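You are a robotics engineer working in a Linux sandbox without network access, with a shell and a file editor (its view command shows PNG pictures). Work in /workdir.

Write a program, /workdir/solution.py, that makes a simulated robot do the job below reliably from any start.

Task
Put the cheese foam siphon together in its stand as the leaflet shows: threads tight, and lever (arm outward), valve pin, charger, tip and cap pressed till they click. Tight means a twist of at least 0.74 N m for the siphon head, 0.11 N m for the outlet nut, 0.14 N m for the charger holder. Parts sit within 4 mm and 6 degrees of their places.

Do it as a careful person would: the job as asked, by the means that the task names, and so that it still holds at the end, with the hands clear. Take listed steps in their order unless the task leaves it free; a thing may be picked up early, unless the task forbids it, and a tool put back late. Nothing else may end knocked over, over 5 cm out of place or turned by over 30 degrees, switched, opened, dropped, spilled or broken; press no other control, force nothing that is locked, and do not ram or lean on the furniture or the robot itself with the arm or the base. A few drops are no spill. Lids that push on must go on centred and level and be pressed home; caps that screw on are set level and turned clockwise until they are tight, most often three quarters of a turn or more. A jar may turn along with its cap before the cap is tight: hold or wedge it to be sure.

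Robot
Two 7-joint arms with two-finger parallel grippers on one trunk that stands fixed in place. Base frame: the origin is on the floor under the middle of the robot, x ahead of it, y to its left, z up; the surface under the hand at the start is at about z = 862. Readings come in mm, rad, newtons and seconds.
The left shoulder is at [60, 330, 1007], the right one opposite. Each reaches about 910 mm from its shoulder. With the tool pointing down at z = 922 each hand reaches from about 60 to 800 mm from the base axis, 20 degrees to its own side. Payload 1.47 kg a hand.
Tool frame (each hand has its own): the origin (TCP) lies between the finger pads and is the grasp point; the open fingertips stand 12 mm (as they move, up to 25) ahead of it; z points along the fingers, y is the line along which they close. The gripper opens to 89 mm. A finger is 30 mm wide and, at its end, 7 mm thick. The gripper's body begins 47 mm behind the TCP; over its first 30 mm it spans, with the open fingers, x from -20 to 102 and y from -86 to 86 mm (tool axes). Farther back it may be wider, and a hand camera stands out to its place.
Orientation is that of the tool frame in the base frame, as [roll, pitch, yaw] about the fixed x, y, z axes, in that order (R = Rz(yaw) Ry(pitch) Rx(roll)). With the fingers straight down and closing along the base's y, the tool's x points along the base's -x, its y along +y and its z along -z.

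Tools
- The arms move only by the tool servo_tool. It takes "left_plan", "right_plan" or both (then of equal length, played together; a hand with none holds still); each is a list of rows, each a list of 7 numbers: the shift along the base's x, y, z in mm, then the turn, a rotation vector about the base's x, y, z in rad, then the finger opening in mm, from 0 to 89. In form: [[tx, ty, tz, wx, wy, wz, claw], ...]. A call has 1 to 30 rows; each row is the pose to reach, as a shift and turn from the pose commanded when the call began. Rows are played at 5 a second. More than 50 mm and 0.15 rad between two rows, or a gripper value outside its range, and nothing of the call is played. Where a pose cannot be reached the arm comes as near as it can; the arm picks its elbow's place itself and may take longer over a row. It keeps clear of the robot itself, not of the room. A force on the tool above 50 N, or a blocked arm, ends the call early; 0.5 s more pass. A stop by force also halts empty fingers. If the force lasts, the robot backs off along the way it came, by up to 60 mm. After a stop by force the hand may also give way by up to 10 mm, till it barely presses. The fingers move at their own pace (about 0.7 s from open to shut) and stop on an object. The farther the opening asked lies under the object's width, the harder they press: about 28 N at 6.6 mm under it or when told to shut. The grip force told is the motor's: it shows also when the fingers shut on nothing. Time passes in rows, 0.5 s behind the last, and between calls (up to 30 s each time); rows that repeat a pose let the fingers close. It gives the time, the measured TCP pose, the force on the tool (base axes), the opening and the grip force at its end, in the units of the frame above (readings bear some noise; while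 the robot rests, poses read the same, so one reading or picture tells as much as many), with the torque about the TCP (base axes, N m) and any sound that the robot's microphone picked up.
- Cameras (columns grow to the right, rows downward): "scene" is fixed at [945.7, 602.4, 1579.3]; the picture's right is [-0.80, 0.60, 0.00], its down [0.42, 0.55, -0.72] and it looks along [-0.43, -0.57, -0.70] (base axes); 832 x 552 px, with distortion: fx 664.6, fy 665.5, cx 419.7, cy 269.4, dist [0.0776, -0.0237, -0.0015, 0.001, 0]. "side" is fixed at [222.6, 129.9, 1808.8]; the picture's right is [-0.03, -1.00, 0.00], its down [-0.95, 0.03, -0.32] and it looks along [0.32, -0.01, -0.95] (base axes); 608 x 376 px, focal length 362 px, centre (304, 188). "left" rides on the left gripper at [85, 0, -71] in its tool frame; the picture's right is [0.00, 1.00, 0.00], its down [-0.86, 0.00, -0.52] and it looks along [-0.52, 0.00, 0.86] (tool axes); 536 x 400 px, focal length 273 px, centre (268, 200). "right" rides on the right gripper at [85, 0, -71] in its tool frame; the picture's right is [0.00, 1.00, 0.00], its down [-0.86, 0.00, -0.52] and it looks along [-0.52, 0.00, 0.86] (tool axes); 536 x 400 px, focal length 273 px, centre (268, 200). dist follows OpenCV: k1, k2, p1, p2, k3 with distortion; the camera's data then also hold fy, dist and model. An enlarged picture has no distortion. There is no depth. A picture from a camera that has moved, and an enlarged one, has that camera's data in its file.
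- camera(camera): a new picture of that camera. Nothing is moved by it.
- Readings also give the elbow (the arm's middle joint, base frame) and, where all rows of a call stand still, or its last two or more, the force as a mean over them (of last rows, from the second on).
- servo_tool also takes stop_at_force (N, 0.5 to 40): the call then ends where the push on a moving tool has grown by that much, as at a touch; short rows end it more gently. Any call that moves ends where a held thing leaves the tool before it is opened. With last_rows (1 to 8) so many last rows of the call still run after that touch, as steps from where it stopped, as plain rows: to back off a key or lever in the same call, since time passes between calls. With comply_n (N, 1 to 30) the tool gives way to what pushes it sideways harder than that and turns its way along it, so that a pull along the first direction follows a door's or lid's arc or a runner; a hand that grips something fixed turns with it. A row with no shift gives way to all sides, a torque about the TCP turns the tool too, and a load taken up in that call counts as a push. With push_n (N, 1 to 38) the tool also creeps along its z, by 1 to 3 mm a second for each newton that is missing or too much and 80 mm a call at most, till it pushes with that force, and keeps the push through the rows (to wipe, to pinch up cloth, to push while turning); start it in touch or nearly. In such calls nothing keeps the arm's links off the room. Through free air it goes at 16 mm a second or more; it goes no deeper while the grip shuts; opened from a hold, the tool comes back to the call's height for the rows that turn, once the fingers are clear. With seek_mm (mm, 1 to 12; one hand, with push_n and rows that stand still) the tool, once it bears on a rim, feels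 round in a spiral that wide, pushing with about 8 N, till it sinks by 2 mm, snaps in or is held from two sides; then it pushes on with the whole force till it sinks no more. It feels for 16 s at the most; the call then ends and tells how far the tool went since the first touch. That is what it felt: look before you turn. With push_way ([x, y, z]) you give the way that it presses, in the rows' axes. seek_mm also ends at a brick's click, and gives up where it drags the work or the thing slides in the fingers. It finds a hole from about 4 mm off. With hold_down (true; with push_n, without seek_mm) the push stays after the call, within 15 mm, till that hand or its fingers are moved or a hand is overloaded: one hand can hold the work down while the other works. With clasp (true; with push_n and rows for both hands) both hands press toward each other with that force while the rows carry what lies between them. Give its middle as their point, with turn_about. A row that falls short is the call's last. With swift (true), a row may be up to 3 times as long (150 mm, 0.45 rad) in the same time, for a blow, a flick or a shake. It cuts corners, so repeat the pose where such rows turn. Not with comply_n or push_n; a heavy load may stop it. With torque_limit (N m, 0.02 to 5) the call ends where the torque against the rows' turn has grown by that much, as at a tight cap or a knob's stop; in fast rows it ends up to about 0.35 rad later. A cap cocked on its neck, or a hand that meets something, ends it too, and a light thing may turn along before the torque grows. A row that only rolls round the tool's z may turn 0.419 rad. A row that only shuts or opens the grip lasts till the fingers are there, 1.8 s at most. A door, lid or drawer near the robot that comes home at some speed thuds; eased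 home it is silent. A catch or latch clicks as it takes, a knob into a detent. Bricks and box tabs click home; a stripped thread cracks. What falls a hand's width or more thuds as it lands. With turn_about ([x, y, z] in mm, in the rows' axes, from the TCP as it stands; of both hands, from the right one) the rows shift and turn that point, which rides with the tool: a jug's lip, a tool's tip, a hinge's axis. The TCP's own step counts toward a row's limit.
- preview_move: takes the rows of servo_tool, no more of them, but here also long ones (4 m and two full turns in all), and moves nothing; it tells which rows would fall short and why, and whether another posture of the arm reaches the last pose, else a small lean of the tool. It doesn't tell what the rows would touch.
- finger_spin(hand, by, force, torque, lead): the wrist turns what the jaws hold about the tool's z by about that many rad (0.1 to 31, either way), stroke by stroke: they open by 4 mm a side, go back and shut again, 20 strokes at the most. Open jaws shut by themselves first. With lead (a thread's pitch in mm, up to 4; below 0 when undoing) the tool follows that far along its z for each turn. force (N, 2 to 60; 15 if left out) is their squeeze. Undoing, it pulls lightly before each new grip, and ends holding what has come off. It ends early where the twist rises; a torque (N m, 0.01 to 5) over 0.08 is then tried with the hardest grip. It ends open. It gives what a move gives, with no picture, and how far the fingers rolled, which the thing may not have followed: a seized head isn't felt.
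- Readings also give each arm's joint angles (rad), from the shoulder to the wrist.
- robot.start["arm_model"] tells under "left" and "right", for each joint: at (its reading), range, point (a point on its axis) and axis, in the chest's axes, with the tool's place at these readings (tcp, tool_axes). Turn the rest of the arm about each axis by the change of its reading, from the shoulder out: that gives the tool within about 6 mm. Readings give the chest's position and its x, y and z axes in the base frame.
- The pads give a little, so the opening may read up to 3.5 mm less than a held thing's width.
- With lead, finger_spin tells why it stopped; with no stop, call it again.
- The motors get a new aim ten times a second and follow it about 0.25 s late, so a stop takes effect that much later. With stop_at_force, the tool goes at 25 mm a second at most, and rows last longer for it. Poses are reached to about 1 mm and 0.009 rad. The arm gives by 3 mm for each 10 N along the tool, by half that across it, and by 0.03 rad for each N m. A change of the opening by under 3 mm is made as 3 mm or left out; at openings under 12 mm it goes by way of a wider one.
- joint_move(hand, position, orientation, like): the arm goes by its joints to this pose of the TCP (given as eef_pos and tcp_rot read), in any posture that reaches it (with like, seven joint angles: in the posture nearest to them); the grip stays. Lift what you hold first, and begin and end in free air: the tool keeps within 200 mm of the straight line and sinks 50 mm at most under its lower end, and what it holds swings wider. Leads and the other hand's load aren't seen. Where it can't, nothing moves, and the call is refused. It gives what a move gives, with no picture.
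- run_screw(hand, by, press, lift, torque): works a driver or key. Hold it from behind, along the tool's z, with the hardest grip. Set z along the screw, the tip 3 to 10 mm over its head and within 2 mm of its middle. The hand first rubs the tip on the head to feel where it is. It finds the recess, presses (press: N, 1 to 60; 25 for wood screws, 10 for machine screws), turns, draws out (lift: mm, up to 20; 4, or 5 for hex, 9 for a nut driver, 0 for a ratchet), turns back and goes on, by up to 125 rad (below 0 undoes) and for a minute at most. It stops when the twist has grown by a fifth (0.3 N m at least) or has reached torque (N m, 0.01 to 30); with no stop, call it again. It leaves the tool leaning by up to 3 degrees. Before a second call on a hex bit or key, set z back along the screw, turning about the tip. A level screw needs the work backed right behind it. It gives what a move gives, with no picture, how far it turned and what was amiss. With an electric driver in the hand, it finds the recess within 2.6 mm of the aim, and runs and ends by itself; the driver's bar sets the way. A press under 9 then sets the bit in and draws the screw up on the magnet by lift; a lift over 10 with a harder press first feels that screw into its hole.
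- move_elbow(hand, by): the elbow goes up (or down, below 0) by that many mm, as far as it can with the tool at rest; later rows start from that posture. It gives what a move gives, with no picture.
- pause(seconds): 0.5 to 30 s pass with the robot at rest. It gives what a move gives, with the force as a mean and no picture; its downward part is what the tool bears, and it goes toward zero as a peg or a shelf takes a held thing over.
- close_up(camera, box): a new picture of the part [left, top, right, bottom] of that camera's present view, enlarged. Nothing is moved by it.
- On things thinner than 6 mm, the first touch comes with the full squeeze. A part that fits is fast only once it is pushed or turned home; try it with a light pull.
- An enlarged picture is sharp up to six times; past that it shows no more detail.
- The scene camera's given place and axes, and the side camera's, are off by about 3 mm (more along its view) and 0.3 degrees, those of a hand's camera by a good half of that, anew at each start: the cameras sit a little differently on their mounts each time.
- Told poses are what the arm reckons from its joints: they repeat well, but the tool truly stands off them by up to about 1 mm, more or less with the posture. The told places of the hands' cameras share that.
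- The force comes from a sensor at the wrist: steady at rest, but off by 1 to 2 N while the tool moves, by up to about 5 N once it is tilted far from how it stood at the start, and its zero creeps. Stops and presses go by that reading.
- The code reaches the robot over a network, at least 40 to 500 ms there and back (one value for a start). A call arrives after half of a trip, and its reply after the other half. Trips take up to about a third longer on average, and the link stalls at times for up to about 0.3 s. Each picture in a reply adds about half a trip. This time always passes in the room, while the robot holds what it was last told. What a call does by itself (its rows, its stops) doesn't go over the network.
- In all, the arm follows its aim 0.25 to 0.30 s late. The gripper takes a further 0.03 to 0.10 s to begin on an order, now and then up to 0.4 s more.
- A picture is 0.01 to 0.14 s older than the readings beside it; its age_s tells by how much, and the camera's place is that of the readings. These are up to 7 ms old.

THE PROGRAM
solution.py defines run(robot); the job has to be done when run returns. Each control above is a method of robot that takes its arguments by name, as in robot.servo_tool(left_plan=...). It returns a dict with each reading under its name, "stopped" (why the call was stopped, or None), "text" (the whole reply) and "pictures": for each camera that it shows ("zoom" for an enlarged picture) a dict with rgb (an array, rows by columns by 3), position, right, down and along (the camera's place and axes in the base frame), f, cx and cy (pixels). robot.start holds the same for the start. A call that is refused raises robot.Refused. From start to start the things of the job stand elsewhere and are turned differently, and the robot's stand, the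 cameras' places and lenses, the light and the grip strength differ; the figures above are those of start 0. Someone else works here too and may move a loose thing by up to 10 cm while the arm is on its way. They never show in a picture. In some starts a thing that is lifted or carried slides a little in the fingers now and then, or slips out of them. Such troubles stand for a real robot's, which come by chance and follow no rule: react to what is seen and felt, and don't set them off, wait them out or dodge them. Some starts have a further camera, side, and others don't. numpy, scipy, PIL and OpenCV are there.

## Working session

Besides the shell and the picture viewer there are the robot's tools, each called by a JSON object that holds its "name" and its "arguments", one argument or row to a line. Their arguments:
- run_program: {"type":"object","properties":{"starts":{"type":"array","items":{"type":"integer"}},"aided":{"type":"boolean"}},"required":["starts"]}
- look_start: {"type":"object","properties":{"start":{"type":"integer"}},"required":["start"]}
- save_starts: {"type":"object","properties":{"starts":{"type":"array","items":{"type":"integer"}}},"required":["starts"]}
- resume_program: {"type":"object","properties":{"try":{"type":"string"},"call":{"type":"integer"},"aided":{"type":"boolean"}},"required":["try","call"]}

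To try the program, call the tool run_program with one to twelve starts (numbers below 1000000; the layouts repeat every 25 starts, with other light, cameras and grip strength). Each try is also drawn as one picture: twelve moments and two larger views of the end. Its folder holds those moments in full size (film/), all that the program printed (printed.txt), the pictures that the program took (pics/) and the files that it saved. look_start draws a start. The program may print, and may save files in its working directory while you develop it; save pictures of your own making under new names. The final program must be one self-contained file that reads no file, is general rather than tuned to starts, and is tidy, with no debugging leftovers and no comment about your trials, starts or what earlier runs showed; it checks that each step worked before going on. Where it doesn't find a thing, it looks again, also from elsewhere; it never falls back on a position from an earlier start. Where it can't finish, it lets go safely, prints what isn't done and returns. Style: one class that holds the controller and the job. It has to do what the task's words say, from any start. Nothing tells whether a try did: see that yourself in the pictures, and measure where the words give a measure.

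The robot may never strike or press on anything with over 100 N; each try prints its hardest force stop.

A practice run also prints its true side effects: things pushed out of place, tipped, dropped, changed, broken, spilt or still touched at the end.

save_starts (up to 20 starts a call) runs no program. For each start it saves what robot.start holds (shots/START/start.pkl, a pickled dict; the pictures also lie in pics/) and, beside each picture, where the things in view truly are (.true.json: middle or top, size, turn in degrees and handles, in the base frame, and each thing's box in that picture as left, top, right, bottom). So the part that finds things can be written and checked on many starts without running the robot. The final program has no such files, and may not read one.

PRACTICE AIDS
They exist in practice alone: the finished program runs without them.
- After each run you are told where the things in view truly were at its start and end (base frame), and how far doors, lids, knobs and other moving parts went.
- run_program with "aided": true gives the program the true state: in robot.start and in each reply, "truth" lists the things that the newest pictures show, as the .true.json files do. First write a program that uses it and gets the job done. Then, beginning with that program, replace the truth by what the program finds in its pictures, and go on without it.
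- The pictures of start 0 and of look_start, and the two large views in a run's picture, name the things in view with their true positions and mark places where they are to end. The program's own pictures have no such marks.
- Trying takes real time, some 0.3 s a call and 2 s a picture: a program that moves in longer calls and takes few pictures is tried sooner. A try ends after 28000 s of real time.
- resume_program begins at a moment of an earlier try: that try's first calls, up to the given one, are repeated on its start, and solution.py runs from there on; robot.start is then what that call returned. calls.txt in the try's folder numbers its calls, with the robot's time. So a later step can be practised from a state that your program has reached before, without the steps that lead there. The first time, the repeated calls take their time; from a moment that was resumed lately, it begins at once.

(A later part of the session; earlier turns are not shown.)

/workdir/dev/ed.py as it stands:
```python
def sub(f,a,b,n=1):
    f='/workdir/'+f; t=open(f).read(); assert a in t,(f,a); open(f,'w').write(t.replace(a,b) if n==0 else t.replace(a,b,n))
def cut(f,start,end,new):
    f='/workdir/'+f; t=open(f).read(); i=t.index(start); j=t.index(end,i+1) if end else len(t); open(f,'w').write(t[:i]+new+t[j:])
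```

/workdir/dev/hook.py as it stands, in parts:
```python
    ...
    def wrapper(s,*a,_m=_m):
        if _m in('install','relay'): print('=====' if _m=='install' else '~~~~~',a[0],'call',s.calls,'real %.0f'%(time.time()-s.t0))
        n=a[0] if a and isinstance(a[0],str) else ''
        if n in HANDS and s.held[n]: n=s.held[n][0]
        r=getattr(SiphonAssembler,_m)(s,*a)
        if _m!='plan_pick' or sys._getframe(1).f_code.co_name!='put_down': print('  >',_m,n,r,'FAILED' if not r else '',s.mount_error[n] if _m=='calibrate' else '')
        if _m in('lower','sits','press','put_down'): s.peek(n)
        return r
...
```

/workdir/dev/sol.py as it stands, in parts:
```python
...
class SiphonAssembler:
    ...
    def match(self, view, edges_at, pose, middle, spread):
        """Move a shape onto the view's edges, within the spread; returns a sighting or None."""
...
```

```bash
cd /workdir; for r in 34 35; do echo "--- $r"; dev/brief 018_start$r; done
```

```text
--- 34
 seen leaflet v5 worth 1.65 score 0.91 shown 1.00 [ 848.5 -263.7 979.7] err [-7.6 22.2 2.9] tilt 31/0
 seen head v11 worth 0.98 score 0.54 shown 1.00 [721.3 169.4 880.8] err [ 0.3 5.4 -3.1] tilt 0/0
 seen gasket v13 worth 1.18 score 0.85 shown 1.00 [797.1 13. 863.6] err [ 0.1 5. -3.4] tilt 0/0
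 seen holder v14 worth 1.31 score 0.72 shown 1.00 [612.9 88.4 872. ] err [-0.1 5.4 -3. ] tilt 90/90
 seen cap v16 worth 0.95 score 0.68 shown 1.00 [ 366.2 -198.2 864. ] err [-2.8 -0.2 -7. ] tilt 0/0
 seen tip v19 worth 0.90 score 0.65 shown 1.00 [ 782.1 -102.4 868.1] err [ 0.1 5.6 -2.9] tilt 90/90
 seen stand v21 worth 1.21 score 0.66 shown 1.00 [603.2 -75.3 878.1] err [ 0.2 4.7 -2.9] tilt 0/0
 seen stand v23 worth 0.96 score 0.53 shown 1.00 [606.5 -75.7 878.6] err [ 3.5 4.3 -2.4] tilt 0/0
 > plan_pick lever (4.08, 'right', 4896, 16)
~~~~~ charger call 50 real 102
~~~~~ stand call 66 real 156
===== bottle call 84 real 183 ===== sieve call 116 real 235 ===== gasket call 147 real 282  seen gasket v47 worth 1.21 score 0.87 shown 1.00 [798.9 12.6 867.4] err [1.9 4.6 0.4] tilt 0/0
 seen gasket v48 worth 1.22 score 0.88 shown 1.00 [798.7 12.9 867.2] err [1.7 4.9 0.2] tilt 0/0
 > lower gasket False FAILED
 > lower gasket False FAILED
 measure gasket [55, 56, 57] score 0.42 part moved [-0. -0.14 -5.85] [ 0.01 -0. -0.01] siphon moved [-0.08 0.04 0.74] [-0.] offset [ -0.01 0.83 -10.45] [-0.01 0. 0. ] err
===== head call 201 real 395  seen head v61 worth 0.96 score 0.53 shown 1.00 [722.3 168.3 883.9] err [ 1.3 4.3 -0.1] tilt 0/0
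===== lever call 286 real 690  > pick lever False FAILED
 > pick lever False FAILED
 > pick lever False FAILED
 > pick lever False FAILED
 > pick lever False FAILED
 > pick lever False FAILED
 > pick lever False FAILED
 > pick lever False FAILED
 > pick lever False FAILED
 > fetch lever None FAILED
 > install lever False FAILED
Not fitted: lever, pin, nut, charger, holder, tip, cap
real 1129 s, in calls 859 s, pictures 159
--- 35
 seen leaflet v5 worth 1.30 score 0.72 shown 0.97 [840.1 66.2 983.9] err [-24.6 1.1 7.1] tilt 30/0
 seen charger v15 worth 1.06 score 0.76 shown 1.00 [650.5 217.5 865.1] err [-0.7 -3.2 -5.8] tilt 87/90
 seen cap v16 worth 1.10 score 0.79 shown 1.00 [376.3 247. 862.9] err [-5.7 -3. -8.1] tilt 0/0
 seen pin v17 worth 1.05 score 0.58 shown 1.00 [495.2 -17.3 859. ] err [-0.8 -0.3 -7. ] tilt 92/90
 seen nut v18 worth 0.91 score 0.62 shown 1.00 [401.9 136.6 876.5] err [ 0.9 -4.4 3.5] tilt 89/90
 seen lever v20 worth 0.86 score 0.66 shown 1.00 [625.2 66.9 861.8] err [-2.5 -6.2 -6.2] tilt 93/93
 > plan_pick lever (4.26, 'right', 450, 16)
===== bottle call 49 real 88 ===== sieve call 82 real 156 ===== gasket call 116 real 210  > lower gasket False FAILED
===== head call 160 real 295 ===== lever call 233 real 556 #269 t417 press<fasten l 0,0,0 r0.00 c0 push=26 -> 496.5,98.9,1068.2 F -6.7,3.1,24.9 M 0.06,0.15,-0.01 w0 g23 (5s) heard: snap
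===== pin call 277 real 661  measure pin [72, 73, 74] score 0.54 part moved [-2.06 -2.6 0.36] [-0.06 0.04 -0. ] siphon moved [ 0.73 -0.22 -0.33] [0.] offset [ 3.16 2.8 -24.85] [ 0.06 -0.04 0. ] err 
#303 t469 set_in<install l 0,0,-6.9 r0.00 c0 stop=25 -> 532.8,127.7,1066.3 F -0.4,1.2,6.8 M -0.09,0.07,0.1 w8.1 g28 (5s) heard: snap
===== nut call 311 real 749  measure nut [79, 80, 81] score 0.48 part moved [-1.71 -1.73 2.68] [ 0. -0.01 0.01] siphon moved [0.21 0.01 0.15] [0.01] offset [ 1.28 1.32 -44.51] [-0.01 0.01 0. ] err [
===== charger call 389 real 1023  > press charger False FAILED
 > press charger False FAILED
 > press charger False FAILED
 > press charger False FAILED
 > press charger False FAILED
 > press charger False FAILED
 > install charger False FAILED
Not fitted: charger, holder, tip, cap
real 1345 s, in calls 1259 s, pictures 107
```

```bash
cd /workdir; cat > dev/span <<'EOF'
#!/usr/bin/env python3
# span RUN a b [width]: log lines between call numbers
import sys,re
r,a,b=sys.argv[1],int(sys.argv[2]),int(sys.argv[3]); W=int(sys.argv[4]) if len(sys.argv)>4 else 175
n=0
for l in open('/workdir/runs/%s/printed.txt'%r):
    m=re.match(r'#(\d+) ',l)
    if m: n=int(m[1])
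    if a<=n<=b and 'MOVED' not in l and not re.search(r'(observe|park)<\w+ \w (jm|0,0,0)',l) and l.strip():
        l=re.sub(' +',' ',l.rstrip()); l=re.sub(r'np\.\w+\(([\d.]{1,4}|inf)\d*\)',r'\1',l); l=re.sub(r'stopped in row \d+ \(\w+ hand\): ','',l); l=re.sub(r' t\d+','',l,1)
        print(l[:W+120*('measure' in l)])
EOF
chmod +x dev/span; dev/span 018_start35 400 440; echo; dev/span 018_start34 286 325
```

```text
#400 pick<fetch l 0,0,60 r0.00 c0 -> 667.7,206.8,947.6 F -0.1,0.3,-0.1 M -0.05,-0.01,0.01 w17.7 g28 (2s)
 > pick charger True
 > fetch charger left
#401 line_up<set_in l jm [ 402. 152. 1191.] q [-0. -0.1 -0.2 2.1 1.3 2. -2.1]
#402 line_up<set_in l jm [ 517. 92. 1141.] q [-0. 0.3 -0. 1.8 1.4 1.9 -2.1]
#403 steer<line_up l 0.5,0.7,-27.7 r0.00 c0 stop=5 -> 517.4,92.2,1113.4 F -0.2,0.5,0.1 M 0.03,0.01,0.06 w17.7 g28 (3s)
 measure charger [87, 88, 89] score 0.44 part moved [-1.3 -1.38 1.61] [-0. -0.01 0. ] siphon moved [ 0.46 0.42 -0.45] [-0.] offset [ 0.93 1.54 -26.62] [-0. 0.01 0. ] err [-0.9 -0.5 0.9] tilt 1/0 err [-0.3 -0.6 0.8] tilt 0/0 [0.4 0.44 0.45] [0.61 0.6 0.59]
#410 steer<line_up l 1.6,1.6,-11.7 r0.01 c0 stop=5 -> 519.5,94.4,1102 F -0.1,0.5,0.3 M 0.05,-0.01,0.05 w17.7 g28 (5s)
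 > line_up charger True
#411 steer<lower l -0.3,-0.4,-10.2 r0.00 c0 stop=4 -> 519,94.4,1092.5 F 0.9,0.7,3.3 M 0.01,-0.03,0.05 w17.7 g28 (6s)
#412 lower<set_in l 0,0,-5.8 r0.00 c0 stop=4 -> 519.1,94.7,1087.9 F -0.1,1.2,5.3 M 0,0.02,0.06 w17.7 g27 (4s)
 > lower charger True
 truth charger [513.0, 77.0, 1069.0] yaw 76.0 tilt 1 [1036.0, 1101.0]
#414 set_in<install l 0,0,-5.3 r0.00 c0 stop=25 -> 518.9,94.3,1086.8 F -0.5,1.6,13 M -0.07,0.09,0.04 w17.7 g28 (5s)
#415 let_go<set_in l 0,0,0 r0.00 c29 -> 518.9,94.5,1086.7 F -0.1,0.5,0.6 M 0.06,-0.01,0.05 w28.4 g0 (4s)
#416 let_go<set_in l 13.5,42.9,-0.3 r0.00 c29 -> 532.3,136.9,1080.3 F -0.2,0.4,0.5 M 0.03,0.01,0.05 w28.4 g0 (1s)
 > set_in charger True
#418 press<fasten l 0,0,0 r0.00 c0 -> 532.3,137.2,1080.5 F -0.2,1.4,1 M 0.02,0.02,0.03 w0 g23 (2s)
#419 press<fasten l jm [ 377. 146. 1182.] q [ 0. -0. 0. 1.6 0.7 2.1 -2.2]
#420 press<fasten l jm [ 512. 76. 1170.] q [ 0.5 0.2 0.1 1.1 -0. 1.8 -2.4]
#422 press<fasten l -1.3,0.3,-30.5 r0.00 c0 stop=5 -> 511.8,76,1139.5 F -0.4,0.3,0.8 M -0.05,-0.05,0.02 w0 g22 (2s)
#423 press<fasten l 0,0.2,-16.2 r0.01 c0 stop=4 -> 512,76.6,1123.7 F 0,0.4,1.2 M -0.06,-0.02,0.02 w0 g23 (3s)
#424 press<fasten l 0,0,0 r0.00 c0 push=14 -> 512.4,76.5,1123.4 F -0.4,0.7,14 M -0.03,0,0.02 w0 g22 (5s)
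#425 press<fasten l 0,0,0 r0.00 c0 push=26 -> 512.6,76.1,1123 F -0.2,1.2,26.5 M 0.03,-0.03,0.01 w0 g22 (5s)
#426 press<fasten l 0,0,0 r0.00 c0 push=38 -> 512.7,75.7,1122.9 F -0.3,1.3,38.2 M 0.06,-0.06,0.01 w0 g22 (5s)
#427 press<fasten l 0,0,57 r0.00 c0 -> 511,76.4,1151.3 F -0.3,0.4,0.2 M -0.07,-0.05,0 w0 g23 (3s)
 > press charger False FAILED
 truth charger [514.0, 78.0, 1067.0] yaw 78.0 tilt 1 [1035.0, 1100.0]
 measure charger [91, 92] score 0.49 part moved [ 0.59 0.49 -0.11] [-0.01 0. 0. ] siphon moved [0.23 0.11 0.18] [0.02] offset [-0.11 -0.07 0.31] [ 0.01 -0. 0. ] err [-1.6 -1.3 1.2] tilt 1/1 err [-1.2 -1.2 1. ] tilt 0/0 [0.46 0.52] [0.61 0.7 ]
 > sits charger True
 truth charger [514.0, 78.0, 1067.0] yaw 78.0 tilt 1 [1035.0, 1100.0]
#436 press<fasten l 0,0,0 r0.00 c0 -> 367.2,497.6,1157.1 F -0.1,0.3,0.6 M -0.06,0,0.01 w0 g22 (1s)
#437 press<fasten l jm [ 512. 76. 1170.] q [ 0.5 0.2 0.1 1.2 -0. 1.8 -0. ]
#439 press<fasten l 1.2,-1,-31.3 r0.01 c0 stop=5 -> 513.5,75,1138.8 F -0.2,0.6,1 M -0.1,-0.01,0.01 w0 g22 (2s)
#440 press<fasten l -0.2,1.1,-15.3 r0.01 c0 stop=4 -> 513.2,75.9,1124 F -0.2,0.5,0.9 M -0.08,-0.02,0.02 w0 g22 (2s)

#288 pick<fetch r 0,0,0 r0.00 c24 -> 367,-498,1156.8 F -0.3,-0.1,-0.1 M 0.01,-0.04,0.01 w24.1 g0 (2s)
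#289 pick<fetch r jm [ 463. -248. 943.] q [ 0.2 -0.2 0. 2.3 0. 1. -0.4]
 NOT seen lever v71 worth 0.60 score 0.51 shown 0.79 [ 449.1 -267.6 867.6] err [ 1.2 1. -0.4] tilt 93/93
 > pick lever False FAILED
#299 overlook<survey l jm [ 699. 79. 1139.] q [ 0.3 0.4 0. 1.3 0.1 1. -0.2]
#304 overlook<survey r 0,0,0 r0.00 c89 -> 462.9,-247.5,942.7 F 0,-0.2,-0.1 M 0.03,0.01,0 w88.8 g0 (1s)
#305 overlook<survey r jm [ 354. -252. 1088.] q [ 0.2 -0.8 0. 2.4 0.1 1.3 -0.4]
#306 overlook<survey r jm [ 475. -196. 1140.] q [ 0.3 -0.5 0. 2.2 0.1 1. -0.3]
 NOT seen lever v77 worth 0.99 score 0.71 shown 1.00 [ 449.5 -267.6 867. ] err [ 1.5 1.1 -1. ] tilt 93/93
#318 overlook<examine r jm [ 429. -300. 999.] q [-0.1 -0.5 -0. 2.5 0.5 1. -1.4]
 seen lever v83 worth 0.96 score 0.71 shown 1.00 [ 449.6 -267.8 867. ] err [ 1.7 0.9 -1. ] tilt 93/93
 > examine lever {'view': {'camera': 'right', 'rgb': array([[[109, 129, 117],
 [107, 125, 116],
 [110, 129, 120],
 ...,
 [102, 121, 115],
 [105, 123, 116],
 [105, 124, 115]],
 [[112, 132, 121],
 [110, 129, 121],
 [110, 130, 122],
 ...,
 [103, 122, 114],
 [107, 126, 117],
 [108, 127, 118]],
 [[110, 131, 121],
 [111, 132, 123],
 [111, 132, 124],
 ...,
 [107, 126, 118],
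 [108, 127, 119],
 [107, 124, 116]],
 ...,
 [[106, 124, 118],
 [106, 124, 117],
 [107, 126, 118],
 ...,
 [104, 122, 113],
 [108, 126, 117],
 [112, 128, 121]],
 [[105, 125, 116],
 [106, 125, 117],
 [106, 125, 118],
 ...,
 [100, 119, 112],
 [103, 122, 114],
 [107, 122, 115]],
 [[105, 125, 116],
 [107, 124, 118],
 [107, 124, 118],
 ...,
 [103, 123, 116],
 [104, 124, 116],
 [103, 119, 113]]], shape=(400, 536, 3), dtype=uint8), 'pose': array([[ 0.87, -0.5 , -0.03, 450.14],
 [ -0.5 , -0.86, -0.06, -260.35],
 [ 0.01, 0.07, -1. , 1099.41],
 [ 0. , 0. , 0. , 1. ]]), 'focal': 1346.2, 'centre': array([272.4, 266.2]), 'hands': {'left': (array([[ 0.88, 0.48, 0. , 366.5 ],
 [ 0.48, -0.88, 0. , 498. ],
 [ 0. , -0. , -1. , 1157.3 ],
 [ 0. , 0. , 0. , 1. ]]), 88.8, array([[ 366.05, 497.5 , 1347.7 , 50. ],
 [ 365.85, 497.44, 1402.7 , 60. ],
 [ 299.03, 461.23, 1404.23, 80. ],
 [ 240.18, 429.28, 1383.05, 75. ],
 [ 181.33, 397.33, 1361.88, 75. ],
 [ 122.49, 365.37, 1340.7 , 80. ],
 [ 63.64, 333.42, 1319.52, 85. ],
 [ 4.79, 301.46, 1298.34, 85. ],
 [ 32.3 , 315.73, 1152.77, 80. ]])), 'right': (array([[ 0.44, 0.87, 0.23, 429.1 ],
 [ 0.77, -0.5 , 0.4 , -301.1 ],
 [ 0.46, 0.01, -0.89, 999.2 ],
 [ 0. , 0. , 0. , 1. ]]), 88.8, array([[ 384.43, -375.65, 1168.62, 50. ],
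 [ 371.58, -397.29, 1217.52, 60. ],
 [ 301.61, -367.76, 1214.23, 80. ],
 [ 233.64, -358.01, 1228.99, 75. ],
 [ 165.67, -348.27, 1243.76, 75. ],
 [ 97.7 , -338.53, 1258.52, 80. ],
 [ 29.73, -328.79, 1273.28, 85. ],
 [ -38.23, -319.05, 1288.05, 85. ],
 [ 10.78, -324.53, 1147.62, 80. ]]))}, 'id': 83, 'slopes': array([[[ 0. , 0. , 0. ],
 [ 0.2 , 1. , 0. ],
 [ 0.4 , 1. , 0. ],
 ...,
 [ 0.12, 1. , 0. ],
 [ 0.16, 1. , 0. ],
 [ 0. , 0. , 0. ]],
 [[ 0.29, -1. , 0. ],
 [ 0.3 , -0.36, 0.66],
 [ 0.33, 0.7 , 0.42],
 ...,
 [ 0.3 , -0.7 , -0.53],
 [ 0.25, -0.62, 0.74],
 [ 0.18, -1. , 0. ]],
 [[ 0.18, -1. , 0. ],
 [ 0.18, -0.11, -0.15],
 [ 0.24, -0.07, -0.26],
 ...,
 [ 0.38, -0.82, -0.5 ],
 [ 0.27, -0.99, -0.12],
 [ 0.2 , -1. , 0. ]],
 ...,
 [[ 0.19, -1. , 0. ],
 [ 0.2 , -0.56, -0.15],
 [ 0.24, -0.52, -0.49],
 ...,
 [ 0.34, -0.64, 0.44],
 [ 0.35, -0.57, -0.66],
 [ 0.29, -1. , 0. ]],
 [[ 0.11, -1. , 0. ],
 [ 0.11, -0.79, -0.46],
 [ 0.15, -0.73, -0.23],
 ...,
 [ 0.3 , 0.18, 0.65],
 [ 0.37, -0.7 , -0.59],
 [ 0.4 , -1. , 0. ]],
 [[ 0. , 0. , 0. ],
 [ 0.03, 1. , 0. ],
 [ 0.04, 1. , 0. ],
 ...,
 [ 0.32, 1. , 0. ],
 [ 0.11, 1. , 0. ],
 [ 0. , 0. , 0. ]]], shape=(400, 536, 3), dtype=float32), np.str_('black'): array([[0.01, 0.01, 0.01, ..., 0.01, 0.01, 0.01],
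 [0.01, 0.01, 0.01, ..., 0.01, 0.01, 0.01],
 [0.01, 0.01, 0.01, ..., 0.01, 0.01, 0.01],
 ...,
 [0.01, 0.01, 0.01, ..., 0.01, 0.01, 0.01],
 [0.01, 0.01, 0.01, ..., 0.01, 0.01, 0.02],
 [0.01, 0.01, 0.01, ..., 0.01, 0.01, 0.02]], shape=(400, 536), dtype=float32)}, 'pose': array([[ -0.25, 0.09, -0.96, 448.73],
 [ 0.96, -0.13, -0.26, -280.29],
 [ -0.15, -0.99, -0.05, 868.56],
 [ 0. , 0. , 0. , 1. ]]), 'points': array([[ 3.9 , 0. , -0. ],
 [ 7. , 0. , -0. ],
 [ 3.87, 0.51, -0. ],
 [ 6.94, 0.91, -0. ],
 [ 3.77, 1.01, -0. ],
 [ 6.76, 1.81, -0. ],
 [ 3.6 , 1.49, -0. ],
 [ 6.47, 2.68, -0. ],
 [ 3.38, 1.95, -0. ],
 [ 6.06, 3.5 , -0. ],
 [ 3.09, 2.37, -0. ],
 [ 5.55, 4.26, -0. ],
 [ 2.76, 2.76, -0. ],
 [ 4.95, 4.95, -0. ],
 [ 2.37, 3.09, -0. ],
 [ 4.26, 5.55, -0. ],
 [ 1.95, 3.38, -0. ],
 [ 3.5 , 6.06, -0. ],
 [ 1.49, 3.6 , -0. ],
 [ 2.68, 6.47, -0. ],
 [ 1.01, 3.77, -0. ],
 [ 1.81, 6.76, -0. ],
 [ 0.51, 3.87, -0. ],
 [ 0.91, 6.94, -0. ],
 [ -0. , 3.9 , -0. ],
 [ -0. , 7. , -0. ],
 [ -0.51, 3.87, -0. ],
 [ -0.91, 6.94, -0. ],
 [ -1.01, 3.77, -0. ],
 [ -1.81, 6.76, -0. ],
 [ -1.49, 3.6 , -0. ],
 [ -2.68, 6.47, -0. ],
 [ -1.95, 3.38, -0. ],
 [ -3.5 , 6.06, -0. ],
 [ -2.37, 3.09, -0. ],
 [ -4.26, 5.55, -0. ],
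 [ -2.76, 2.76, -0. ],
 [ -4.95, 4.95, -0. ],
 [ -3.09, 2.37, -0. ],
 [ -5.55, 4.26, -0. ],
 [ -3.38, 1.95, -0. ],
 [ -6.06, 3.5 , -0. ],
 [ -3.6 , 1.49, -0. ],
 [ -6.47, 2.68, -0. ],
 [ -3.77, 1.01, -0. ],
 [ -6.76, 1.81, -0. ],
 [ -3.87, 0.51, -0. ],
 [ -6.94, 0.91, -0. ],
 [ -3.9 , 0. , -0. ],
 [ -7. , 0. , 0.76],
 [ -7. , 0. , 2.27],
 [ -7. , 0. , 3.79],
 [ -7. , 0. , 5.31],
 [ -7. , 0. , 6.82],
 [ -7. , 0. , 8.34],
 [ -7. , 0. , -0. ],
 [ -7. , 0. , 9.1 ],
 [ -3.87, -0.51, -0. ],
 [ -6.94, -0.91, -0. ],
 [ -6.44, -0.85, 9.6 ],
 [ -6.94, -0.91, 9.1 ],
 [ -5.95, -0.78, 10.1 ],
 [ -3.77, -1.01, -0. ],
 [ -6.76, -1.81, -0. ],
 [ -6.76, -1.81, 9.1 ],
 [ -5.8 , -1.55, 10.1 ],
 [ -3.6 , -1.49, -0. ],
 [ -6.47, -2.68, -0. ],
 [ -6.47, -2.68, 9.1 ],
 [ -5.54, -2.3 , 10.1 ],
 [ -3.38, -1.95, -0. ],
 [ -6.06, -3.5 , -0. ],
 [ -6.06, -3.5 , 9.1 ],
 [ -5.2 , -3. , 10.1 ],
 [ -3.09, -2.37, -0. ],
 [ -5.55, -4.26, -0. ],
 [ -5.55, -4.26, 9.1 ],
 [ -4.76, -3.65, 10.1 ],
 [ -2.76, -2.76, -0. ],
 [ -4.95, -4.95, -0. ],
 [ -4.95, -4.95, 9.1 ],
 [ -4.24, -4.24, 10.1 ],
 [ -2.37, -3.09, -0. ],
 [ -4.26, -5.55, -0. ],
 [ -4.26, -5.55, 9.1 ],
 [ -3.65, -4.76, 10.1 ],
 [ -1.95, -3.38, -0. ],
 [ -3.5 , -6.06, -0. ],
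 [ -3.5 , -6.06, 9.1 ],
 [ -3. , -5.2 , 10.1 ],
 [ -1.49, -3.6 , -0. ],
 [ -2.68, -6.47, -0. ],
 [ -2.68, -6.47, 9.1 ],
 [ -2.3 , -5.54, 10.1 ],
 [ -1.01, -3.77, -0. ],
 [ -1.81, -6.76, -0. ],
 [ -1.81, -6.76, 9.1 ],
 [ -1.55, -5.8 , 10.1 ],
 [ -0.51, -3.87, -0. ],
 [ -0.91, -6.94, -0. ],
 [ -0.91, -6.94, 9.1 ],
 [ -0.78, -5.95, 10.1 ],
 [ -0. , -3.9 , -0. ],
 [ -0. , -7. , -0. ],
 [ -0. , -7. , 9.1 ],
 [ -0. , -6. , 10.1 ],
 [ 0.51, -3.87, -0. ],
 [ 0.91, -6.94, -0. ],
 [ 0.91, -6.94, 9.1 ],
 [ 0.78, -5.95, 10.1 ],
 [ 1.01, -3.77, -0. ],
 [ 1.81, -6.76, -0. ],
 [ 1.81, -6.76, 9.1 ],
 [ 1.55, -5.8 , 10.1 ],
 [ 1.49, -3.6 , -0. ],
 [ 2.68, -6.47, -0. ],
 [ 2.68, -6.47, 9.1 ],
 [ 2.3 , -5.54, 10.1 ],
 [ 1.95, -3.38, -0. ],
 [ 3.5 , -6.06, -0. ],
 [ 3.5 , -6.06, 9.1 ],
 [ 3. , -5.2 , 10.1 ],
 [ 2.37, -3.09, -0. ],
 [ 4.26, -5.55, -0. ],
 [ 4.26, -5.55, 9.1 ],
 [ 3.65, -4.76, 10.1 ],
 [ 2.76, -2.76, -0. ],
 [ 4.95, -4.95, -0. ],
 [ 4.95, -4.95, 9.1 ],
 [ 4.24, -4.24, 10.1 ],
 [ 3.09, -2.37, -0. ],
 [ 5.55, -4.26, -0. ],
 [ 5.55, -4.26, 9.1 ],
 [ 4.76, -3.65, 10.1 ],
 [ 3.38, -1.95, -0. ],
 [ 6.06, -3.5 , -0. ],
 [ 6.06, -3.5 , 9.1 ],
 [ 5.2 , -3. , 10.1 ],
 [ 3.6 , -1.49, -0. ],
 [ 6.47, -2.68, -0. ],
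 [ 6.47, -2.68, 9.1 ],
 [ 5.54, -2.3 , 10.1 ],
 [ 3.77, -1.01, -0. ],
 [ 6.76, -1.81, -0. ],
 [ 6.28, -1.68, 9.6 ],
 [ 6.76, -1.81, 9.1 ],
 [ 5.8 , -1.55, 10.1 ],
 [ 3.87, -0.51, -0. ],
 [ 6.94, -0.91, 0.76],
 [ 6.94, -0.91, 2.27],
 [ 6.94, -0.91, 3.79],
 [ 6.94, -0.91, 5.31],
 [ 6.94, -0.91, 6.82],
 [ 6.94, -0.91, 8.34],
 [ 6.94, -0.91, -0. ],
 [ 6.94, -0.91, 9.1 ],
 [ 8.14, 0. , 2.02],
 [ 8.79, 0.52, 1.99],
 [ 10.09, 0.52, 1.88],
 [ 11.38, 0.52, 1.76],
 [ 12.68, 0.52, 1.64],
 [ 13.97, 0.52, 1.53],
 [ 8.15, 0.52, 2.05],
 [ 8.16, 1.04, 2.15],
 [ 8.17, 1.53, 2.32],
 [ 8.19, 2. , 2.55],
 [ 8.22, 2.44, 2.84],
 [ 8.25, 2.83, 3.18],
 [ 8.28, 3.17, 3.57],
 [ 8.32, 3.46, 4.01],
 [ 8.36, 3.7 , 4.48],
 [ 8.41, 3.86, 4.97],
 [ 8.45, 3.97, 5.48],
 [ 8.5 , 4. , 6. ],
 [ 8.55, 3.97, 6.52],
 [ 8.59, 3.86, 7.03],
 [ 8.64, 3.7 , 7.52],
 [ 8.68, 3.46, 7.99],
 [ 8.72, 3.17, 8.43],
 [ 8.75, 2.83, 8.82],
 [ 8.78, 2.44, 9.16],
 [ 8.81, 2. , 9.45],
 [ 8.83, 1.53, 9.68],
 [ 8.84, 1.04, 9.85],
 [ 8.85, 0.52, 9.95],
 [ 8.86, 0. , 9.98],
 [ 9.5 , -0.52, 9.89],
 [ 10.8 , -0.52, 9.78],
 [ 12.09, -0.52, 9.66],
 [ 13.39, -0.52, 9.54],
 [ 14.68, -0.52, 9.43],
 [ 8.85, -0.52, 9.95],
 [ 8.84, -1.04, 9.85],
 [ 8.83, -1.53, 9.68],
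 [ 8.81, -2. , 9.45],
 [ 8.78, -2.44, 9.16],
 [ 8.75, -2.83, 8.82],
 [ 8.72, -3.17, 8.43],
 [ 8.68, -3.46, 7.99],
 [ 8.64, -3.7 , 7.52],
 [ 8.59, -3.86, 7.03],
 [ 8.55, -3.97, 6.52],
 [ 8.5 , -4. , 6. ],
 [ 8.45, -3.97, 5.48],
 [ 8.41, -3.86, 4.97],
 [ 8.36, -3.7 , 4.48],
 [ 8.32, -3.46, 4.01],
 [ 8.28, -3.17, 3.57],
 [ 8.25, -2.83, 3.18],
 [ 8.22, -2.44, 2.84],
 [ 8.19, -2. , 2.55],
 [ 8.17, -1.53, 2.32],
 [ 8.16, -1.04, 2.15],
 [ 8.15, -0.52, 2.05],
 [ 17.31, 0.52, 0.38],
 [ 16.08, 0.52, 1.24],
 [ 21.86, -0.52, 6.88],
 [ 20.63, -0.52, 7.74],
 [ 24.09, 0.52, -18.66],
 [ 23.57, 0.52, -17.16],
 [ 23.05, 0.52, -15.67],
 [ 22.53, 0.52, -14.17],
 [ 22.01, 0.52, -12.67],
 [ 21.49, 0.52, -11.18],
 [ 20.97, 0.52, -9.68],
 [ 20.45, 0.52, -8.19],
 [ 19.93, 0.52, -6.69],
 [ 19.41, 0.52, -5.2 ],
 [ 18.89, 0.52, -3.7 ],
 [ 18.37, 0.52, -2.21],
 [ 24.35, 0.52, -19.4 ],
 [ 24.32, 0. , -19.42],
 [ 24.35, -0.52, -19.4 ],
 [ 24.45, -1.04, -19.37],
 [ 24.61, -1.53, -19.31],
 [ 24.83, -2. , -19.24],
 [ 25.1 , -2.44, -19.14],
 [ 25.43, -2.83, -19.03],
 [ 25.8 , -3.17, -18.9 ],
 [ 26.21, -3.46, -18.76],
 [ 26.65, -3.7 , -18.6 ],
 [ 27.12, -3.86, -18.44],
 [ 27.61, -3.97, -18.27],
 [ 28.1 , -4. , -18.1 ],
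 [ 28.59, -3.97, -17.93],
 [ 29.08, -3.86, -17.76],
 [ 29.55, -3.7 , -17.6 ],
 [ 29.99, -3.46, -17.44],
 [ 30.4 , -3.17, -17.3 ],
 [ 30.77, -2.83, -17.17],
 [ 31.1 , -2.44, -17.06],
 [ 31.37, -2. , -16.96],
 [ 31.59, -1.53, -16.89],
 [ 31.75, -1.04, -16.83],
 [ 31.59, -0.52, -16.05],
 [ 31.06, -0.52, -14.55],
 [ 30.54, -0.52, -13.06],
 [ 30.02, -0.52, -11.56],
 [ 29.5 , -0.52, -10.07],
 [ 28.98, -0.52, -8.57],
 [ 28.46, -0.52, -7.08],
 [ 27.94, -0.52, -5.58],
 [ 27.42, -0.52, -4.09],
 [ 26.9 , -0.52, -2.59],
 [ 26.38, -0.52, -1.1 ],
 [ 25.86, -0.52, 0.4 ]]), 'normals': array([[ 0.04, -1. ],
 [ 0.12, -0.99],
 [ 0.43, -0.9 ],
 [ 0.45, -0.9 ],
 [ 0.54, -0.84],
 [ 0.55, -0.84],
 [ 0.59, -0.8 ],
 [ 0.6 , -0.8 ],
 [ 0.62, -0.78],
 [ 0.63, -0.78],
 [ 0.64, -0.77],
 [ 0.65, -0.76],
 [ 0.66, -0.75],
 [ 0.66, -0.75],
 [ 0.67, -0.74],
 [ 0.67, -0.74],
 [ 0.68, -0.73],
 [ 0.68, -0.73],
 [ 0.69, -0.73],
 [ 0.69, -0.72],
 [ 0.7 , -0.72],
 [ 0.7 , -0.72],
 [ 0.7 , -0.71],
 [ 0.7 , -0.71],
 [ 0.71, -0.7 ],
 [ 0.71, -0.7 ],
 [ 0.72, -0.7 ],
 [ 0.72, -0.7 ],
 [ 0.73, -0.69],
 [ 0.72, -0.69],
 [ 0.73, -0.68],
 [ 0.73, -0.68],
 [ 0.74, -0.67],
 [ 0.74, -0.67],
 [ 0.75, -0.66],
 [ 0.75, -0.66],
 [ 0.77, -0.64],
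 [ 0.76, -0.64],
 [ 0.78, -0.62],
 [ 0.78, -0.63],
 [ 0.81, -0.59],
 [ 0.8 , -0.6 ],
 [ 0.84, -0.54],
 [ 0.84, -0.55],
 [ 0.91, -0.42],
 [ 0.9 , -0.44],
 [ 1. , -0.02],
 [ 1. , -0.09],
 [ 0.2 , 0.98],
 [ 0.7 , 0.71],
 [ 0.7 , 0.71],
 [ 0.7 , 0.71],
 [ 0.7 , 0.71],
 [ 0.7 , 0.71],
 [ 0.7 , 0.71],
 [ 0.33, 0.95],
 [ 0.45, 0.89],
 [-0.38, 0.93],
 [-0.35, 0.94],
 [-0.01, 1. ],
 [-0.19, 0.98],
 [-0.18, 0.98],
 [-0.52, 0.85],
 [-0.51, 0.86],
 [-0.41, 0.91],
 [-0.41, 0.91],
 [-0.58, 0.81],
 [-0.58, 0.81],
 [-0.51, 0.86],
 [-0.51, 0.86],
 [-0.62, 0.79],
 [-0.62, 0.79],
 [-0.57, 0.82],
 [-0.57, 0.83],
 [-0.64, 0.77],
 [-0.64, 0.77],
 [-0.6 , 0.8 ],
 [-0.6 , 0.8 ],
 [-0.66, 0.75],
 [-0.66, 0.76],
 [-0.63, 0.78],
 [-0.63, 0.78],
 [-0.67, 0.74],
 [-0.67, 0.74],
 [-0.65, 0.76],
 [-0.65, 0.76],
 [-0.68, 0.73],
 [-0.68, 0.73],
 [-0.67, 0.75],
 [-0.66, 0.75],
 [-0.69, 0.73],
 [-0.69, 0.73],
 [-0.68, 0.73],
 [-0.68, 0.74],
 [-0.7 , 0.72],
 [-0.7 , 0.72],
 [-0.69, 0.72],
 [-0.69, 0.72],
 [-0.7 , 0.71],
 [-0.7 , 0.71],
 [-0.7 , 0.71],
 [-0.7 , 0.71],
 [-0.71, 0.7 ],
 [-0.71, 0.7 ],
 [-0.71, 0.7 ],
 [-0.71, 0.7 ],
 [-0.72, 0.7 ],
 [-0.72, 0.7 ],
 [-0.72, 0.69],
 [-0.73, 0.69],
 [-0.73, 0.69],
 [-0.73, 0.69],
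 [-0.74, 0.68],
 [-0.74, 0.68],
 [-0.73, 0.68],
 [-0.73, 0.68],
 [-0.75, 0.66],
 [-0.75, 0.66],
 [-0.74, 0.67],
 [-0.74, 0.67],
 [-0.76, 0.65],
 [-0.76, 0.64],
 [-0.75, 0.66],
 [-0.76, 0.66],
 [-0.78, 0.63],
 [-0.78, 0.62],
 [-0.77, 0.64],
 [-0.77, 0.64],
 [-0.8 , 0.6 ],
 [-0.8 , 0.6 ],
 [-0.79, 0.62],
 [-0.79, 0.62],
 [-0.82, 0.57],
 [-0.83, 0.56],
 [-0.81, 0.58],
 [-0.82, 0.58],
 [-0.86, 0.51],
 [-0.86, 0.5 ],
 [-0.85, 0.52],
 [-0.86, 0.51],
 [-0.91, 0.41],
 [-0.92, 0.4 ],
 [-0.93, 0.37],
 [-0.94, 0.34],
 [ 1. , -0.01],
 [-0.99, 0.17],
 [-0.99, 0.17],
 [-0.97, -0.24],
 [ 0.71, 0.71],
 [ 0.71, 0.71],
 [ 0.71, 0.71],
 [ 0.71, 0.71],
 [ 0.71, 0.71],
 [ 0.71, 0.71],
 [-0.93, -0.37],
 [-0.87, -0.49],
 [ 0.09, -1. ],
 [-0.77, 0.64],
 [-0.77, 0.64],
 [-0.77, 0.64],
 [-0.77, 0.64],
 [-0.77, 0.64],
 [ 0.95, -0.32],
 [ 0.93, 0.36],
 [ 0.83, 0.55],
 [ 0.78, 0.63],
 [ 0.74, 0.67],
 [ 0.72, 0.69],
 [ 0.7 , 0.71],
 [ 0.69, 0.73],
 [ 0.67, 0.74],
 [ 0.66, 0.75],
 [ 0.65, 0.76],
 [ 0.64, 0.77],
 [ 0.63, 0.77],
 [ 0.62, 0.78],
 [ 0.61, 0.79],
 [ 0.6 , 0.8 ],
 [ 0.59, 0.81],
 [ 0.58, 0.82],
 [ 0.56, 0.83],
 [ 0.54, 0.84],
 [ 0.5 , 0.86],
 [ 0.45, 0.89],
 [ 0.34, 0.94],
 [ 0.06, 1. ],
 [-0.77, 0.63],
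 [-0.77, 0.63],
 [-0.77, 0.63],
 [-0.77, 0.63],
 [-0.77, 0.63],
 [-0.78, 0.63],
 [-0.96, -0.26],
 [-0.85, -0.52],
 [-0.79, -0.61],
 [-0.75, -0.66],
 [-0.72, -0.69],
 [-0.7 , -0.71],
 [-0.69, -0.73],
 [-0.68, -0.74],
 [-0.66, -0.75],
 [-0.65, -0.76],
 [-0.64, -0.77],
 [-0.63, -0.77],
 [-0.62, -0.78],
 [-0.61, -0.79],
 [-0.6 , -0.8 ],
 [-0.59, -0.81],
 [-0.57, -0.82],
 [-0.56, -0.83],
 [-0.53, -0.85],
 [-0.49, -0.87],
 [-0.43, -0.9 ],
 [-0.3 , -0.95],
 [ 0.99, -0.17],
 [ 0.99, -0.17],
 [ 0.99, -0.17],
 [ 0.99, -0.17],
 [ 0.9 , 0.43],
 [ 0.9 , 0.43],
 [ 0.9 , 0.43],
 [ 0.9 , 0.43],
 [ 0.9 , 0.43],
 [ 0.9 , 0.43],
 [ 0.9 , 0.43],
 [ 0.9 , 0.43],
 [ 0.9 , 0.43],
 [ 0.9 , 0.43],
 [ 0.9 , 0.43],
 [ 0.9 , 0.43],
 [-1. , -0.01],
 [-0.73, 0.68],
 [-0.61, 0.79],
 [-0.56, 0.83],
 [-0.52, 0.85],
 [-0.5 , 0.86],
 [-0.49, 0.87],
 [-0.48, 0.88],
 [-0.47, 0.88],
 [-0.46, 0.89],
 [-0.45, 0.89],
 [-0.44, 0.9 ],
 [-0.43, 0.9 ],
 [-0.43, 0.9 ],
 [-0.42, 0.91],
 [-0.41, 0.91],
 [-0.4 , 0.92],
 [-0.39, 0.92],
 [-0.37, 0.93],
 [-0.35, 0.94],
 [-0.32, 0.95],
 [-0.27, 0.96],
 [-0.15, 0.99],
 [ 0.29, 0.96],
 [ 0.9 , 0.43],
 [ 0.9 , 0.43],
 [ 0.9 , 0.43],
 [ 0.9 , 0.43],
 [ 0.9 , 0.43],
 [ 0.9 , 0.43],
 [ 0.9 , 0.43],
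 [ 0.9 , 0.43],
 [ 0.9 , 0.43],
 [ 0.9 , 0.43],
 [ 0.9 , 0.43],
 [ 0.9 , 0.43]]), 'targets': array([ -245.89, -217.41, -106.07, -97.79, -57.25, -53.84, -32.31, -31.91, -17.27, -14.47, -6.69, -4.71, 1.13, 2.88, 7.3 , 8.34,
 12.65, 13.01, 17.67, 17.67, 21.94, 22.14, 26.12, 26.18, 30.31, 30.37, 34.62, 34.63, 39.26, 39.06, 44.11, 44.12,
 49.89, 50.61, 56.91, 57.7 , 65.55, 66.23, 77.13, 77.73, 93.93, 93.99, 122.04, 117.93, 178.44, 171.84, 322.11, 312.7 ,
 351.67, 460.51, 460.89, 460.7 , 460.69, 461. , 461.3 , 419.57, 446.67, 151.32, 445.2 , 340.65, 281.83, 284.77, 81.06, 87.57,
 187.47, 193.18, 45.68, 51.98, 139.55, 145.58, 27.13, 31.48, 111.12, 116.84, 14.73, 18.3 , 91.29, 97.44, 5.5 , 8.54,
 76.43, 83.03, -1.76, 0.99, 70.59, 71.66, -7.74, -4.87, 54.36, 62.25, -13.05, -10.28, 48.88, 54. , -17.74, -15.04,
 41.14, 46.41, -22.14, -22.19, 34.53, 39.5 , -26.4 , -26.59, 27.93, 32.49, -30.98, -28.88, 21.19, 25.76, -35.72, -33.14,
 14.04, 18.53, -40.51, -38.17, 7.01, 10.63, -46.22, -44.4 , 2.74, 1.75, -52.96, -51.08, -12.32, -8.74, -61.38, -59.75,
 -24.77, -22.01, -72.97, -71.25, -41.18, -39.85, -87.17, -88.57, -67.4 , -66.21, -116.25, 444.2 , -110.7 , -110.5 , -178.78, 247.11,
 248.53, -197.2 , -197.64, -359.39, 380.58, 380.3 , 380.09, 380.07, 380.17, 380.1 , -52. , -359.02, 933.09, -50.75, -50.49, -50.53,
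 -50.54, -50.73, 178.08, 347.8 , 368.93, 372.7 , 374.15, 374.73, 374.55, 374.5 , 374.29, 373.97, 373.83, 373.41, 373.05, 372.95,
 372.35, 371.92, 371.6 , 370.94, 369.87, 365.42, 363.53, 358.9 , 346.66, 296.49, -4.62, -4.56, -4.72, -4.7 , -4.59, 629.2 ,
 -17.42, -204.25, -362.01, -366.12, -367.83, -368.6 , -368.88, -369.22, -369.38, -373.5 , -368.71, -368.64, -367.9 , -371.81, -366.65, -365.87,
 -364.72, -365.79, -362.84, -356.87, -1778.02, -1920.2 , 206.03, 206.6 , 159.39, 159.49, 312.07, 310.4 , 310.8 , 310.18, 310.16, 309.74,
 310.13, 309.9 , 310.51, 310.18, 310.3 , 310.37, -217.63, -148.38, -102. , -82.07, -70.91, -63.6 , -58.33, -54.17, -50.72, -47.73,
 -45.16, -42.49, -40.37, -37.92, -35.58, -32.85, -29.75, -26.23, -21.83, -15.85, -7.04, 7.84, 35.73, 150.36, 264.14, 264.14,
 264.15, 264.18, 264.13, 264.08, 264.14, 264.08, 264.07, 264.21, 264.14, 264.03]), 'weights': array([0. , 0.01, 0. , 0. , 0. , 0. , 0.01, 0. , 0.01, 0.09, 0.01, 0.1 , 0.01, 0.
 0.06, 0.02, 0.05, 0.02, 0.05, 0.02, 0.11, 0.01, 0.1 , 0.01, 0.1 , 0.01, 0.09, 0.01, 0.1 , 0. , 0. , 0. , 0.01, 0. , 0. , 0. , 0.1 , 0.15, 0.12, 0.12, 0.17,
 0.18, 0. , 0.11, 0. , 0. , 0.04, 0.02, 0.09, 0. , 0.02, 0.03, 0.09, 0. , 0.03, 0.02, 0.09, 0.06, 0.04, 0.01, 0.09, 0.06, 0.03, 0.03, 0.09, 0.06, 0.03, 0.03,
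 0.09, 0.06, 0.03, 0. , 0.09, 0.06, 0.02, 0. , 0.09, 0.06, 0.02, 0.01, 0.09, 0.06, 0.01, 0.03, 0.09, 0.06, 0.01, 0.04, 0.09, 0.06, 0.01, 0.04, 0.09, 0.06, 0.02,
 0.04, 0.09, 0.05, 0.02, 0.04, 0.09, 0.06, 0.01, 0.03, 0.09, 0.06, 0.04, 0. , 0.09, 0.06, 0.04, 0.04, 0.09, 0.06, 0.04, 0.04, 0.09, 0.06, 0.04, 0. , 0.09, 0. ,
 0.04, 0.04, 0.08, 0. , 0. , 0.04, 0.04, 0. , 0. , 0.03, 0.02, 0.04, 0. , 0.11, 0.15, 0.18, 0.18, 0.17, 0.18, 0. , 0.02, 0. , 0.09, 0.13, 0.12, 0.12, 0.1 ,
 0.04, 0.04, 0.05, 0.02, 0.05, 0.06, 0.06, 0.06, 0.05, 0.05, 0.04, 0.05, 0.05, 0.04, 0.05, 0.05, 0.04, 0.03, 0.04, 0. , 0. , 0.01, 0.01, 0.01, 0.12, 0.11, 0.14,
 0.13, 0.12, 0. , 0. , 0. , 0.01, 0.02, 0.02, 0.02, 0.02, 0.02, 0. , 0. , 0.01, 0.02, 0.01, 0. , 0.01, 0.02, 0.02, 0. , 0. , 0. , 0. , 0. , 0.07, 0.04,
 0.17, 0.18, 0.01, 0.19, 0.15, 0.17, 0.17, 0.11, 0.17, 0.14, 0.18, 0.18, 0.19, 0.19, 0. , 0.06, 0.06, 0.06, 0.06, 0.06, 0.06, 0.06, 0.06, 0.06, 0.06, 0.02, 0.06,
 0.05, 0.06, 0.06, 0.06, 0.06, 0.06, 0.06, 0.06, 0.05, 0. , 0.02, 0.19, 0.19, 0.19, 0.19, 0.19, 0.19, 0.19, 0.19, 0.19, 0.19, 0.19, 0.19]), 'score': 0.70, 'name': 'lever', 'sh
 > hunt True
 > plan_pick lever (1.75, 'right', 4896, 16)
#320 pick<fetch r 0,0,0 r0.00 c24 -> 429.2,-300.8,999.1 F 0.8,-0.3,0.8 M -0.01,0.14,0.06 w23.7 g0 (1s)
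#321 pick<fetch r jm [ 463. -246. 943.] q [ 0.2 -0.2 0. 2.3 0. 1. -0.4]
 NOT seen lever v86 worth 0.53 score 0.49 shown 0.76 [ 448.3 -268.2 866.3] err [ 0.4 0.5 -1.7] tilt 91/93
 > pick lever False FAILED/workdir/dev/span:10: DeprecationWarning: 'count' is passed as positional argument
  l=re.sub(' +',' ',l.rstrip()); l=re.sub(r'np\.\w+\(([\d.]{1,4}|inf)\d*\)',r'\1',l); l=re.sub(r'stopped in row \d+ \(\w+ hand\): ','',l); l=re.sub(r' t\d+','',l,1)
/workdir/dev/span:10: DeprecationWarning: 'count' is passed as positional argument
  l=re.sub(' +',' ',l.rstrip()); l=re.sub(r'np\.\w+\(([\d.]{1,4}|inf)\d*\)',r'\1',l); l=re.sub(r'stopped in row \d+ \(\w+ hand\): ','',l); l=re.sub(r' t\d+','',l,1)
```

```bash
cd /workdir; cat > dev/span <<'EOF'
#!/usr/bin/env python3
# span RUN a b [width]: log lines between call numbers
import sys,re
r,a,b=sys.argv[1],int(sys.argv[2]),int(sys.argv[3]); W=int(sys.argv[4]) if len(sys.argv)>4 else 150
n=0; out=0
for l in open('/workdir/runs/%s/printed.txt'%r):
    m=re.match(r'#(\d+) ',l)
    if m: n=int(m[1])
    if a<=n<=b and re.match(r'#|=====|~~~| +(>|seen|NOT|measure|truth)',l) and not re.search(r'(observe|park)<\w+ \w (jm|0,0,0)',l):
        l=re.sub(' +',' ',l.rstrip()); l=re.sub(r'np\.\w+\(([\d.]{1,4}|inf)\d*\)',r'\1',l); l=re.sub(r'stopped in row \d+ \(\w+ hand\): ','',l); l=re.sub(r' t\d+','',l,count=1)
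        l=re.sub(r' M \S+| q \[.*?\]|\{.*','',l)
        print(l[:W+120*('measure' in l)]); out+=1
        if out>70: print('...'); break
EOF
python3 - <<'EOF'
import sys; sys.path.insert(0,'/workdir/dev')
from ed import *
sub('dev/hook.py',"print('  >',_m,n,r,","print('  >',_m,n,bool(r) if isinstance(r,dict) else r,")
EOF
grep -n "lower gasket False" -B7 runs/018_start34/printed.txt | grep -o '#[0-9]*' | head -3 | tr '\n' ' '; dev/span 018_start34 158 199; cat dev/show.py | head -30
```

```text
#163 #165 #166 #158 line_up<set_in l jm [ 617. -63. 1104.]
#159 line_up<set_in l jm [ 476. -139. 1088.]
#160 steer<line_up l -0.8,-0.2,-28.2 r0.00 c28 stop=5 -> 474.9,-138.6,1060.8 F -0.6,-0.6,-0.4 w29.2 g3 (4s)
 measure gasket [49, 50, 51] score 0.46 part moved [-0.09 -1.1 0.62] [-0. 0. -0.01] siphon moved [-0.2 -2.14 1.15] [0.] offset [ 0.47 -1.04 -17.66] [ 0. 0. -0.] err [1.2 1.7 0.7] tilt 0/0 err [0.7 1.6 0.1] tilt 0/0 [0.42 0.38 0.49] [0.53 0.49 0.52]
#168 steer<line_up l 0.5,-1.1,-8.6 r0.00 c28 stop=5 -> 475.6,-139.8,1051.6 F -0.6,-0.4,-0.3 w29.2 g3 (2s)
 > line_up gasket True
#169 steer<lower l 0.2,0.1,-5.3 r0.00 c28 stop=4 -> 475.6,-140,1046.9 F -0.5,-0.6,0 w29.2 g3 (2s)
 > lower gasket False FAILED
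 truth gasket [476.0, -144.0, 1022.0] yaw 166.0 tilt 0 [1017.0, 1027.0]
#171 set_in<install l 0,0,10 r0.00 c28 -> 476.4,-139.4,1056.7 F -0.7,-0.5,-0.6 w29.2 g3 (2s)
#172 steer<line_up l -0.6,-0.3,4.1 r0.01 c28 stop=5 -> 475.3,-140.6,1061.2 F -0.5,-0.5,-0.4 w29.2 g3 (1s)
 measure gasket [52, 53, 54] score 0.46 part moved [-0.04 -0.42 -0.02] [-0. -0. -0.01] siphon moved [-0.15 -0.21 -0.02] [-0.] offset [ -0.11 0.6 -18.15] [ 0. 0. -0.] err [0.7 0.8 0.2] tilt 0/0 err [0.6 1.4 0. ] tilt 1/0 [0.43 0.38 0.49] [0.54 0.49 0.5 ]
#180 steer<line_up l 0.1,0.6,-9.1 r0.00 c28 stop=5 -> 475.6,-139.4,1051.9 F -0.7,-0.4,-0.3 w29.2 g3 (3s)
 > line_up gasket True
#181 steer<lower l 0.2,-0.2,-5.6 r0.00 c28 stop=4 -> 475.2,-139.7,1047.1 F -0.8,-0.5,0.8 w25.2 g5 (9s) touch
 > lower gasket False FAILED
 truth gasket [475.0, -144.0, 1018.0] yaw 167.0 tilt 1 [1013.0, 1023.0]
#183 set_in<install l 0,0,10 r0.00 c28 -> 475.9,-139.2,1057.8 F -0.6,-0.5,-0.6 w28.9 g3 (2s)
#184 steer<line_up l -0.1,-0.4,3 r0.00 c28 stop=5 -> 475.1,-140.6,1059.7 F -0.8,-0.4,-0.5 w28.9 g3 (1s)
 measure gasket [55, 56, 57] score 0.42 part moved [-0. -0.14 -5.85] [ 0.01 -0. -0.01] siphon moved [-0.08 0.04 0.74] [-0.] offset [ -0.01 0.83 -10.45] [-0.01 0. 0. ] err [1.4 0.6 0.2] tilt 1/0 err [1.4 0.5 0.8] tilt 0/0 [0.4 0.45 0.39] [0.56 0.53 0.51]
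#190 steer<line_up l 0.4,1.3,-1.5 r0.01 c28 stop=5 -> 476,-139,1059.8 F -0.6,-0.6,-0.4 w28.9 g3 (3s)
 > line_up gasket True
#191 steer<lower l -0.2,-0.1,-7 r0.00 c28 stop=4 -> 476,-138.8,1051.9 F -0.8,-0.4,-0.2 w28.9 g3 (3s)
 > lower gasket True
 truth gasket [476.0, -143.0, 1021.0] yaw 166.0 tilt 0 [1016.0, 1026.0]
#193 let_go<set_in l 0,0,0 r0.00 c54 -> 476,-138.8,1051.9 F -0.6,-0.4,-0.1 w54.3 g0 (3s)
#194 let_go<set_in l -11.4,19.5,38.9 r0.00 c54 -> 464,-119.3,1091.3 F -0.4,-0.7,-0.6 w54.3 g0 (2s)
 > set_in gasket True
 measure gasket [58, 59] score 0.52 part moved [-0.31 0.33 -0.09] [ 0. 0. -0.] siphon moved [-0.17 -0.79 -0.5 ] [-0.] offset [ 0.17 -1.16 -0.41] [-0. -0. 0.] err [0.1 0.8 0.7] tilt 0/0 err [ 1.3 -0.3 0.3] tilt 0/0 [0.49 0.54] [0.86 0.87]
 > sits gasket True
 truth gasket [476.0, -143.0, 1018.0] yaw 166.0 tilt 0 [1013.0, 1023.0]
 > install gasket True
===== head call 201 real 395
 > plan_pick head (0.88, 'left', 2307, 16)
"""show.py RUN ids.. : views with the believed poses drawn"""
import sys; sys.path.insert(0,'/workdir/dev')
from off import *
ims=[]; run=None
for a in sys.argv[1:]:
    if '_start' in a: run=a; s=mk(startof(run)); continue
    v=load(glob.glob('/workdir/runs/%s/v%03d_*'%(run,int(a)))[0]); s.mat=v['mat']
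    things={**v['poses'],**{l[0]:v['hands'][h][0]@l[1] for h,l in v['held'].items() if l}}
    ims.append(draw(s,v,[] if os.environ.get('RAW') else [(n,p,(0,255,0)) for n,p in things.items() if n!='leaflet'],run[-2:]+v['file'].split('/')[-1]))
sheet(ims,int(os.environ.get('C',3)),W=int(os.environ.get('W',450)))
```

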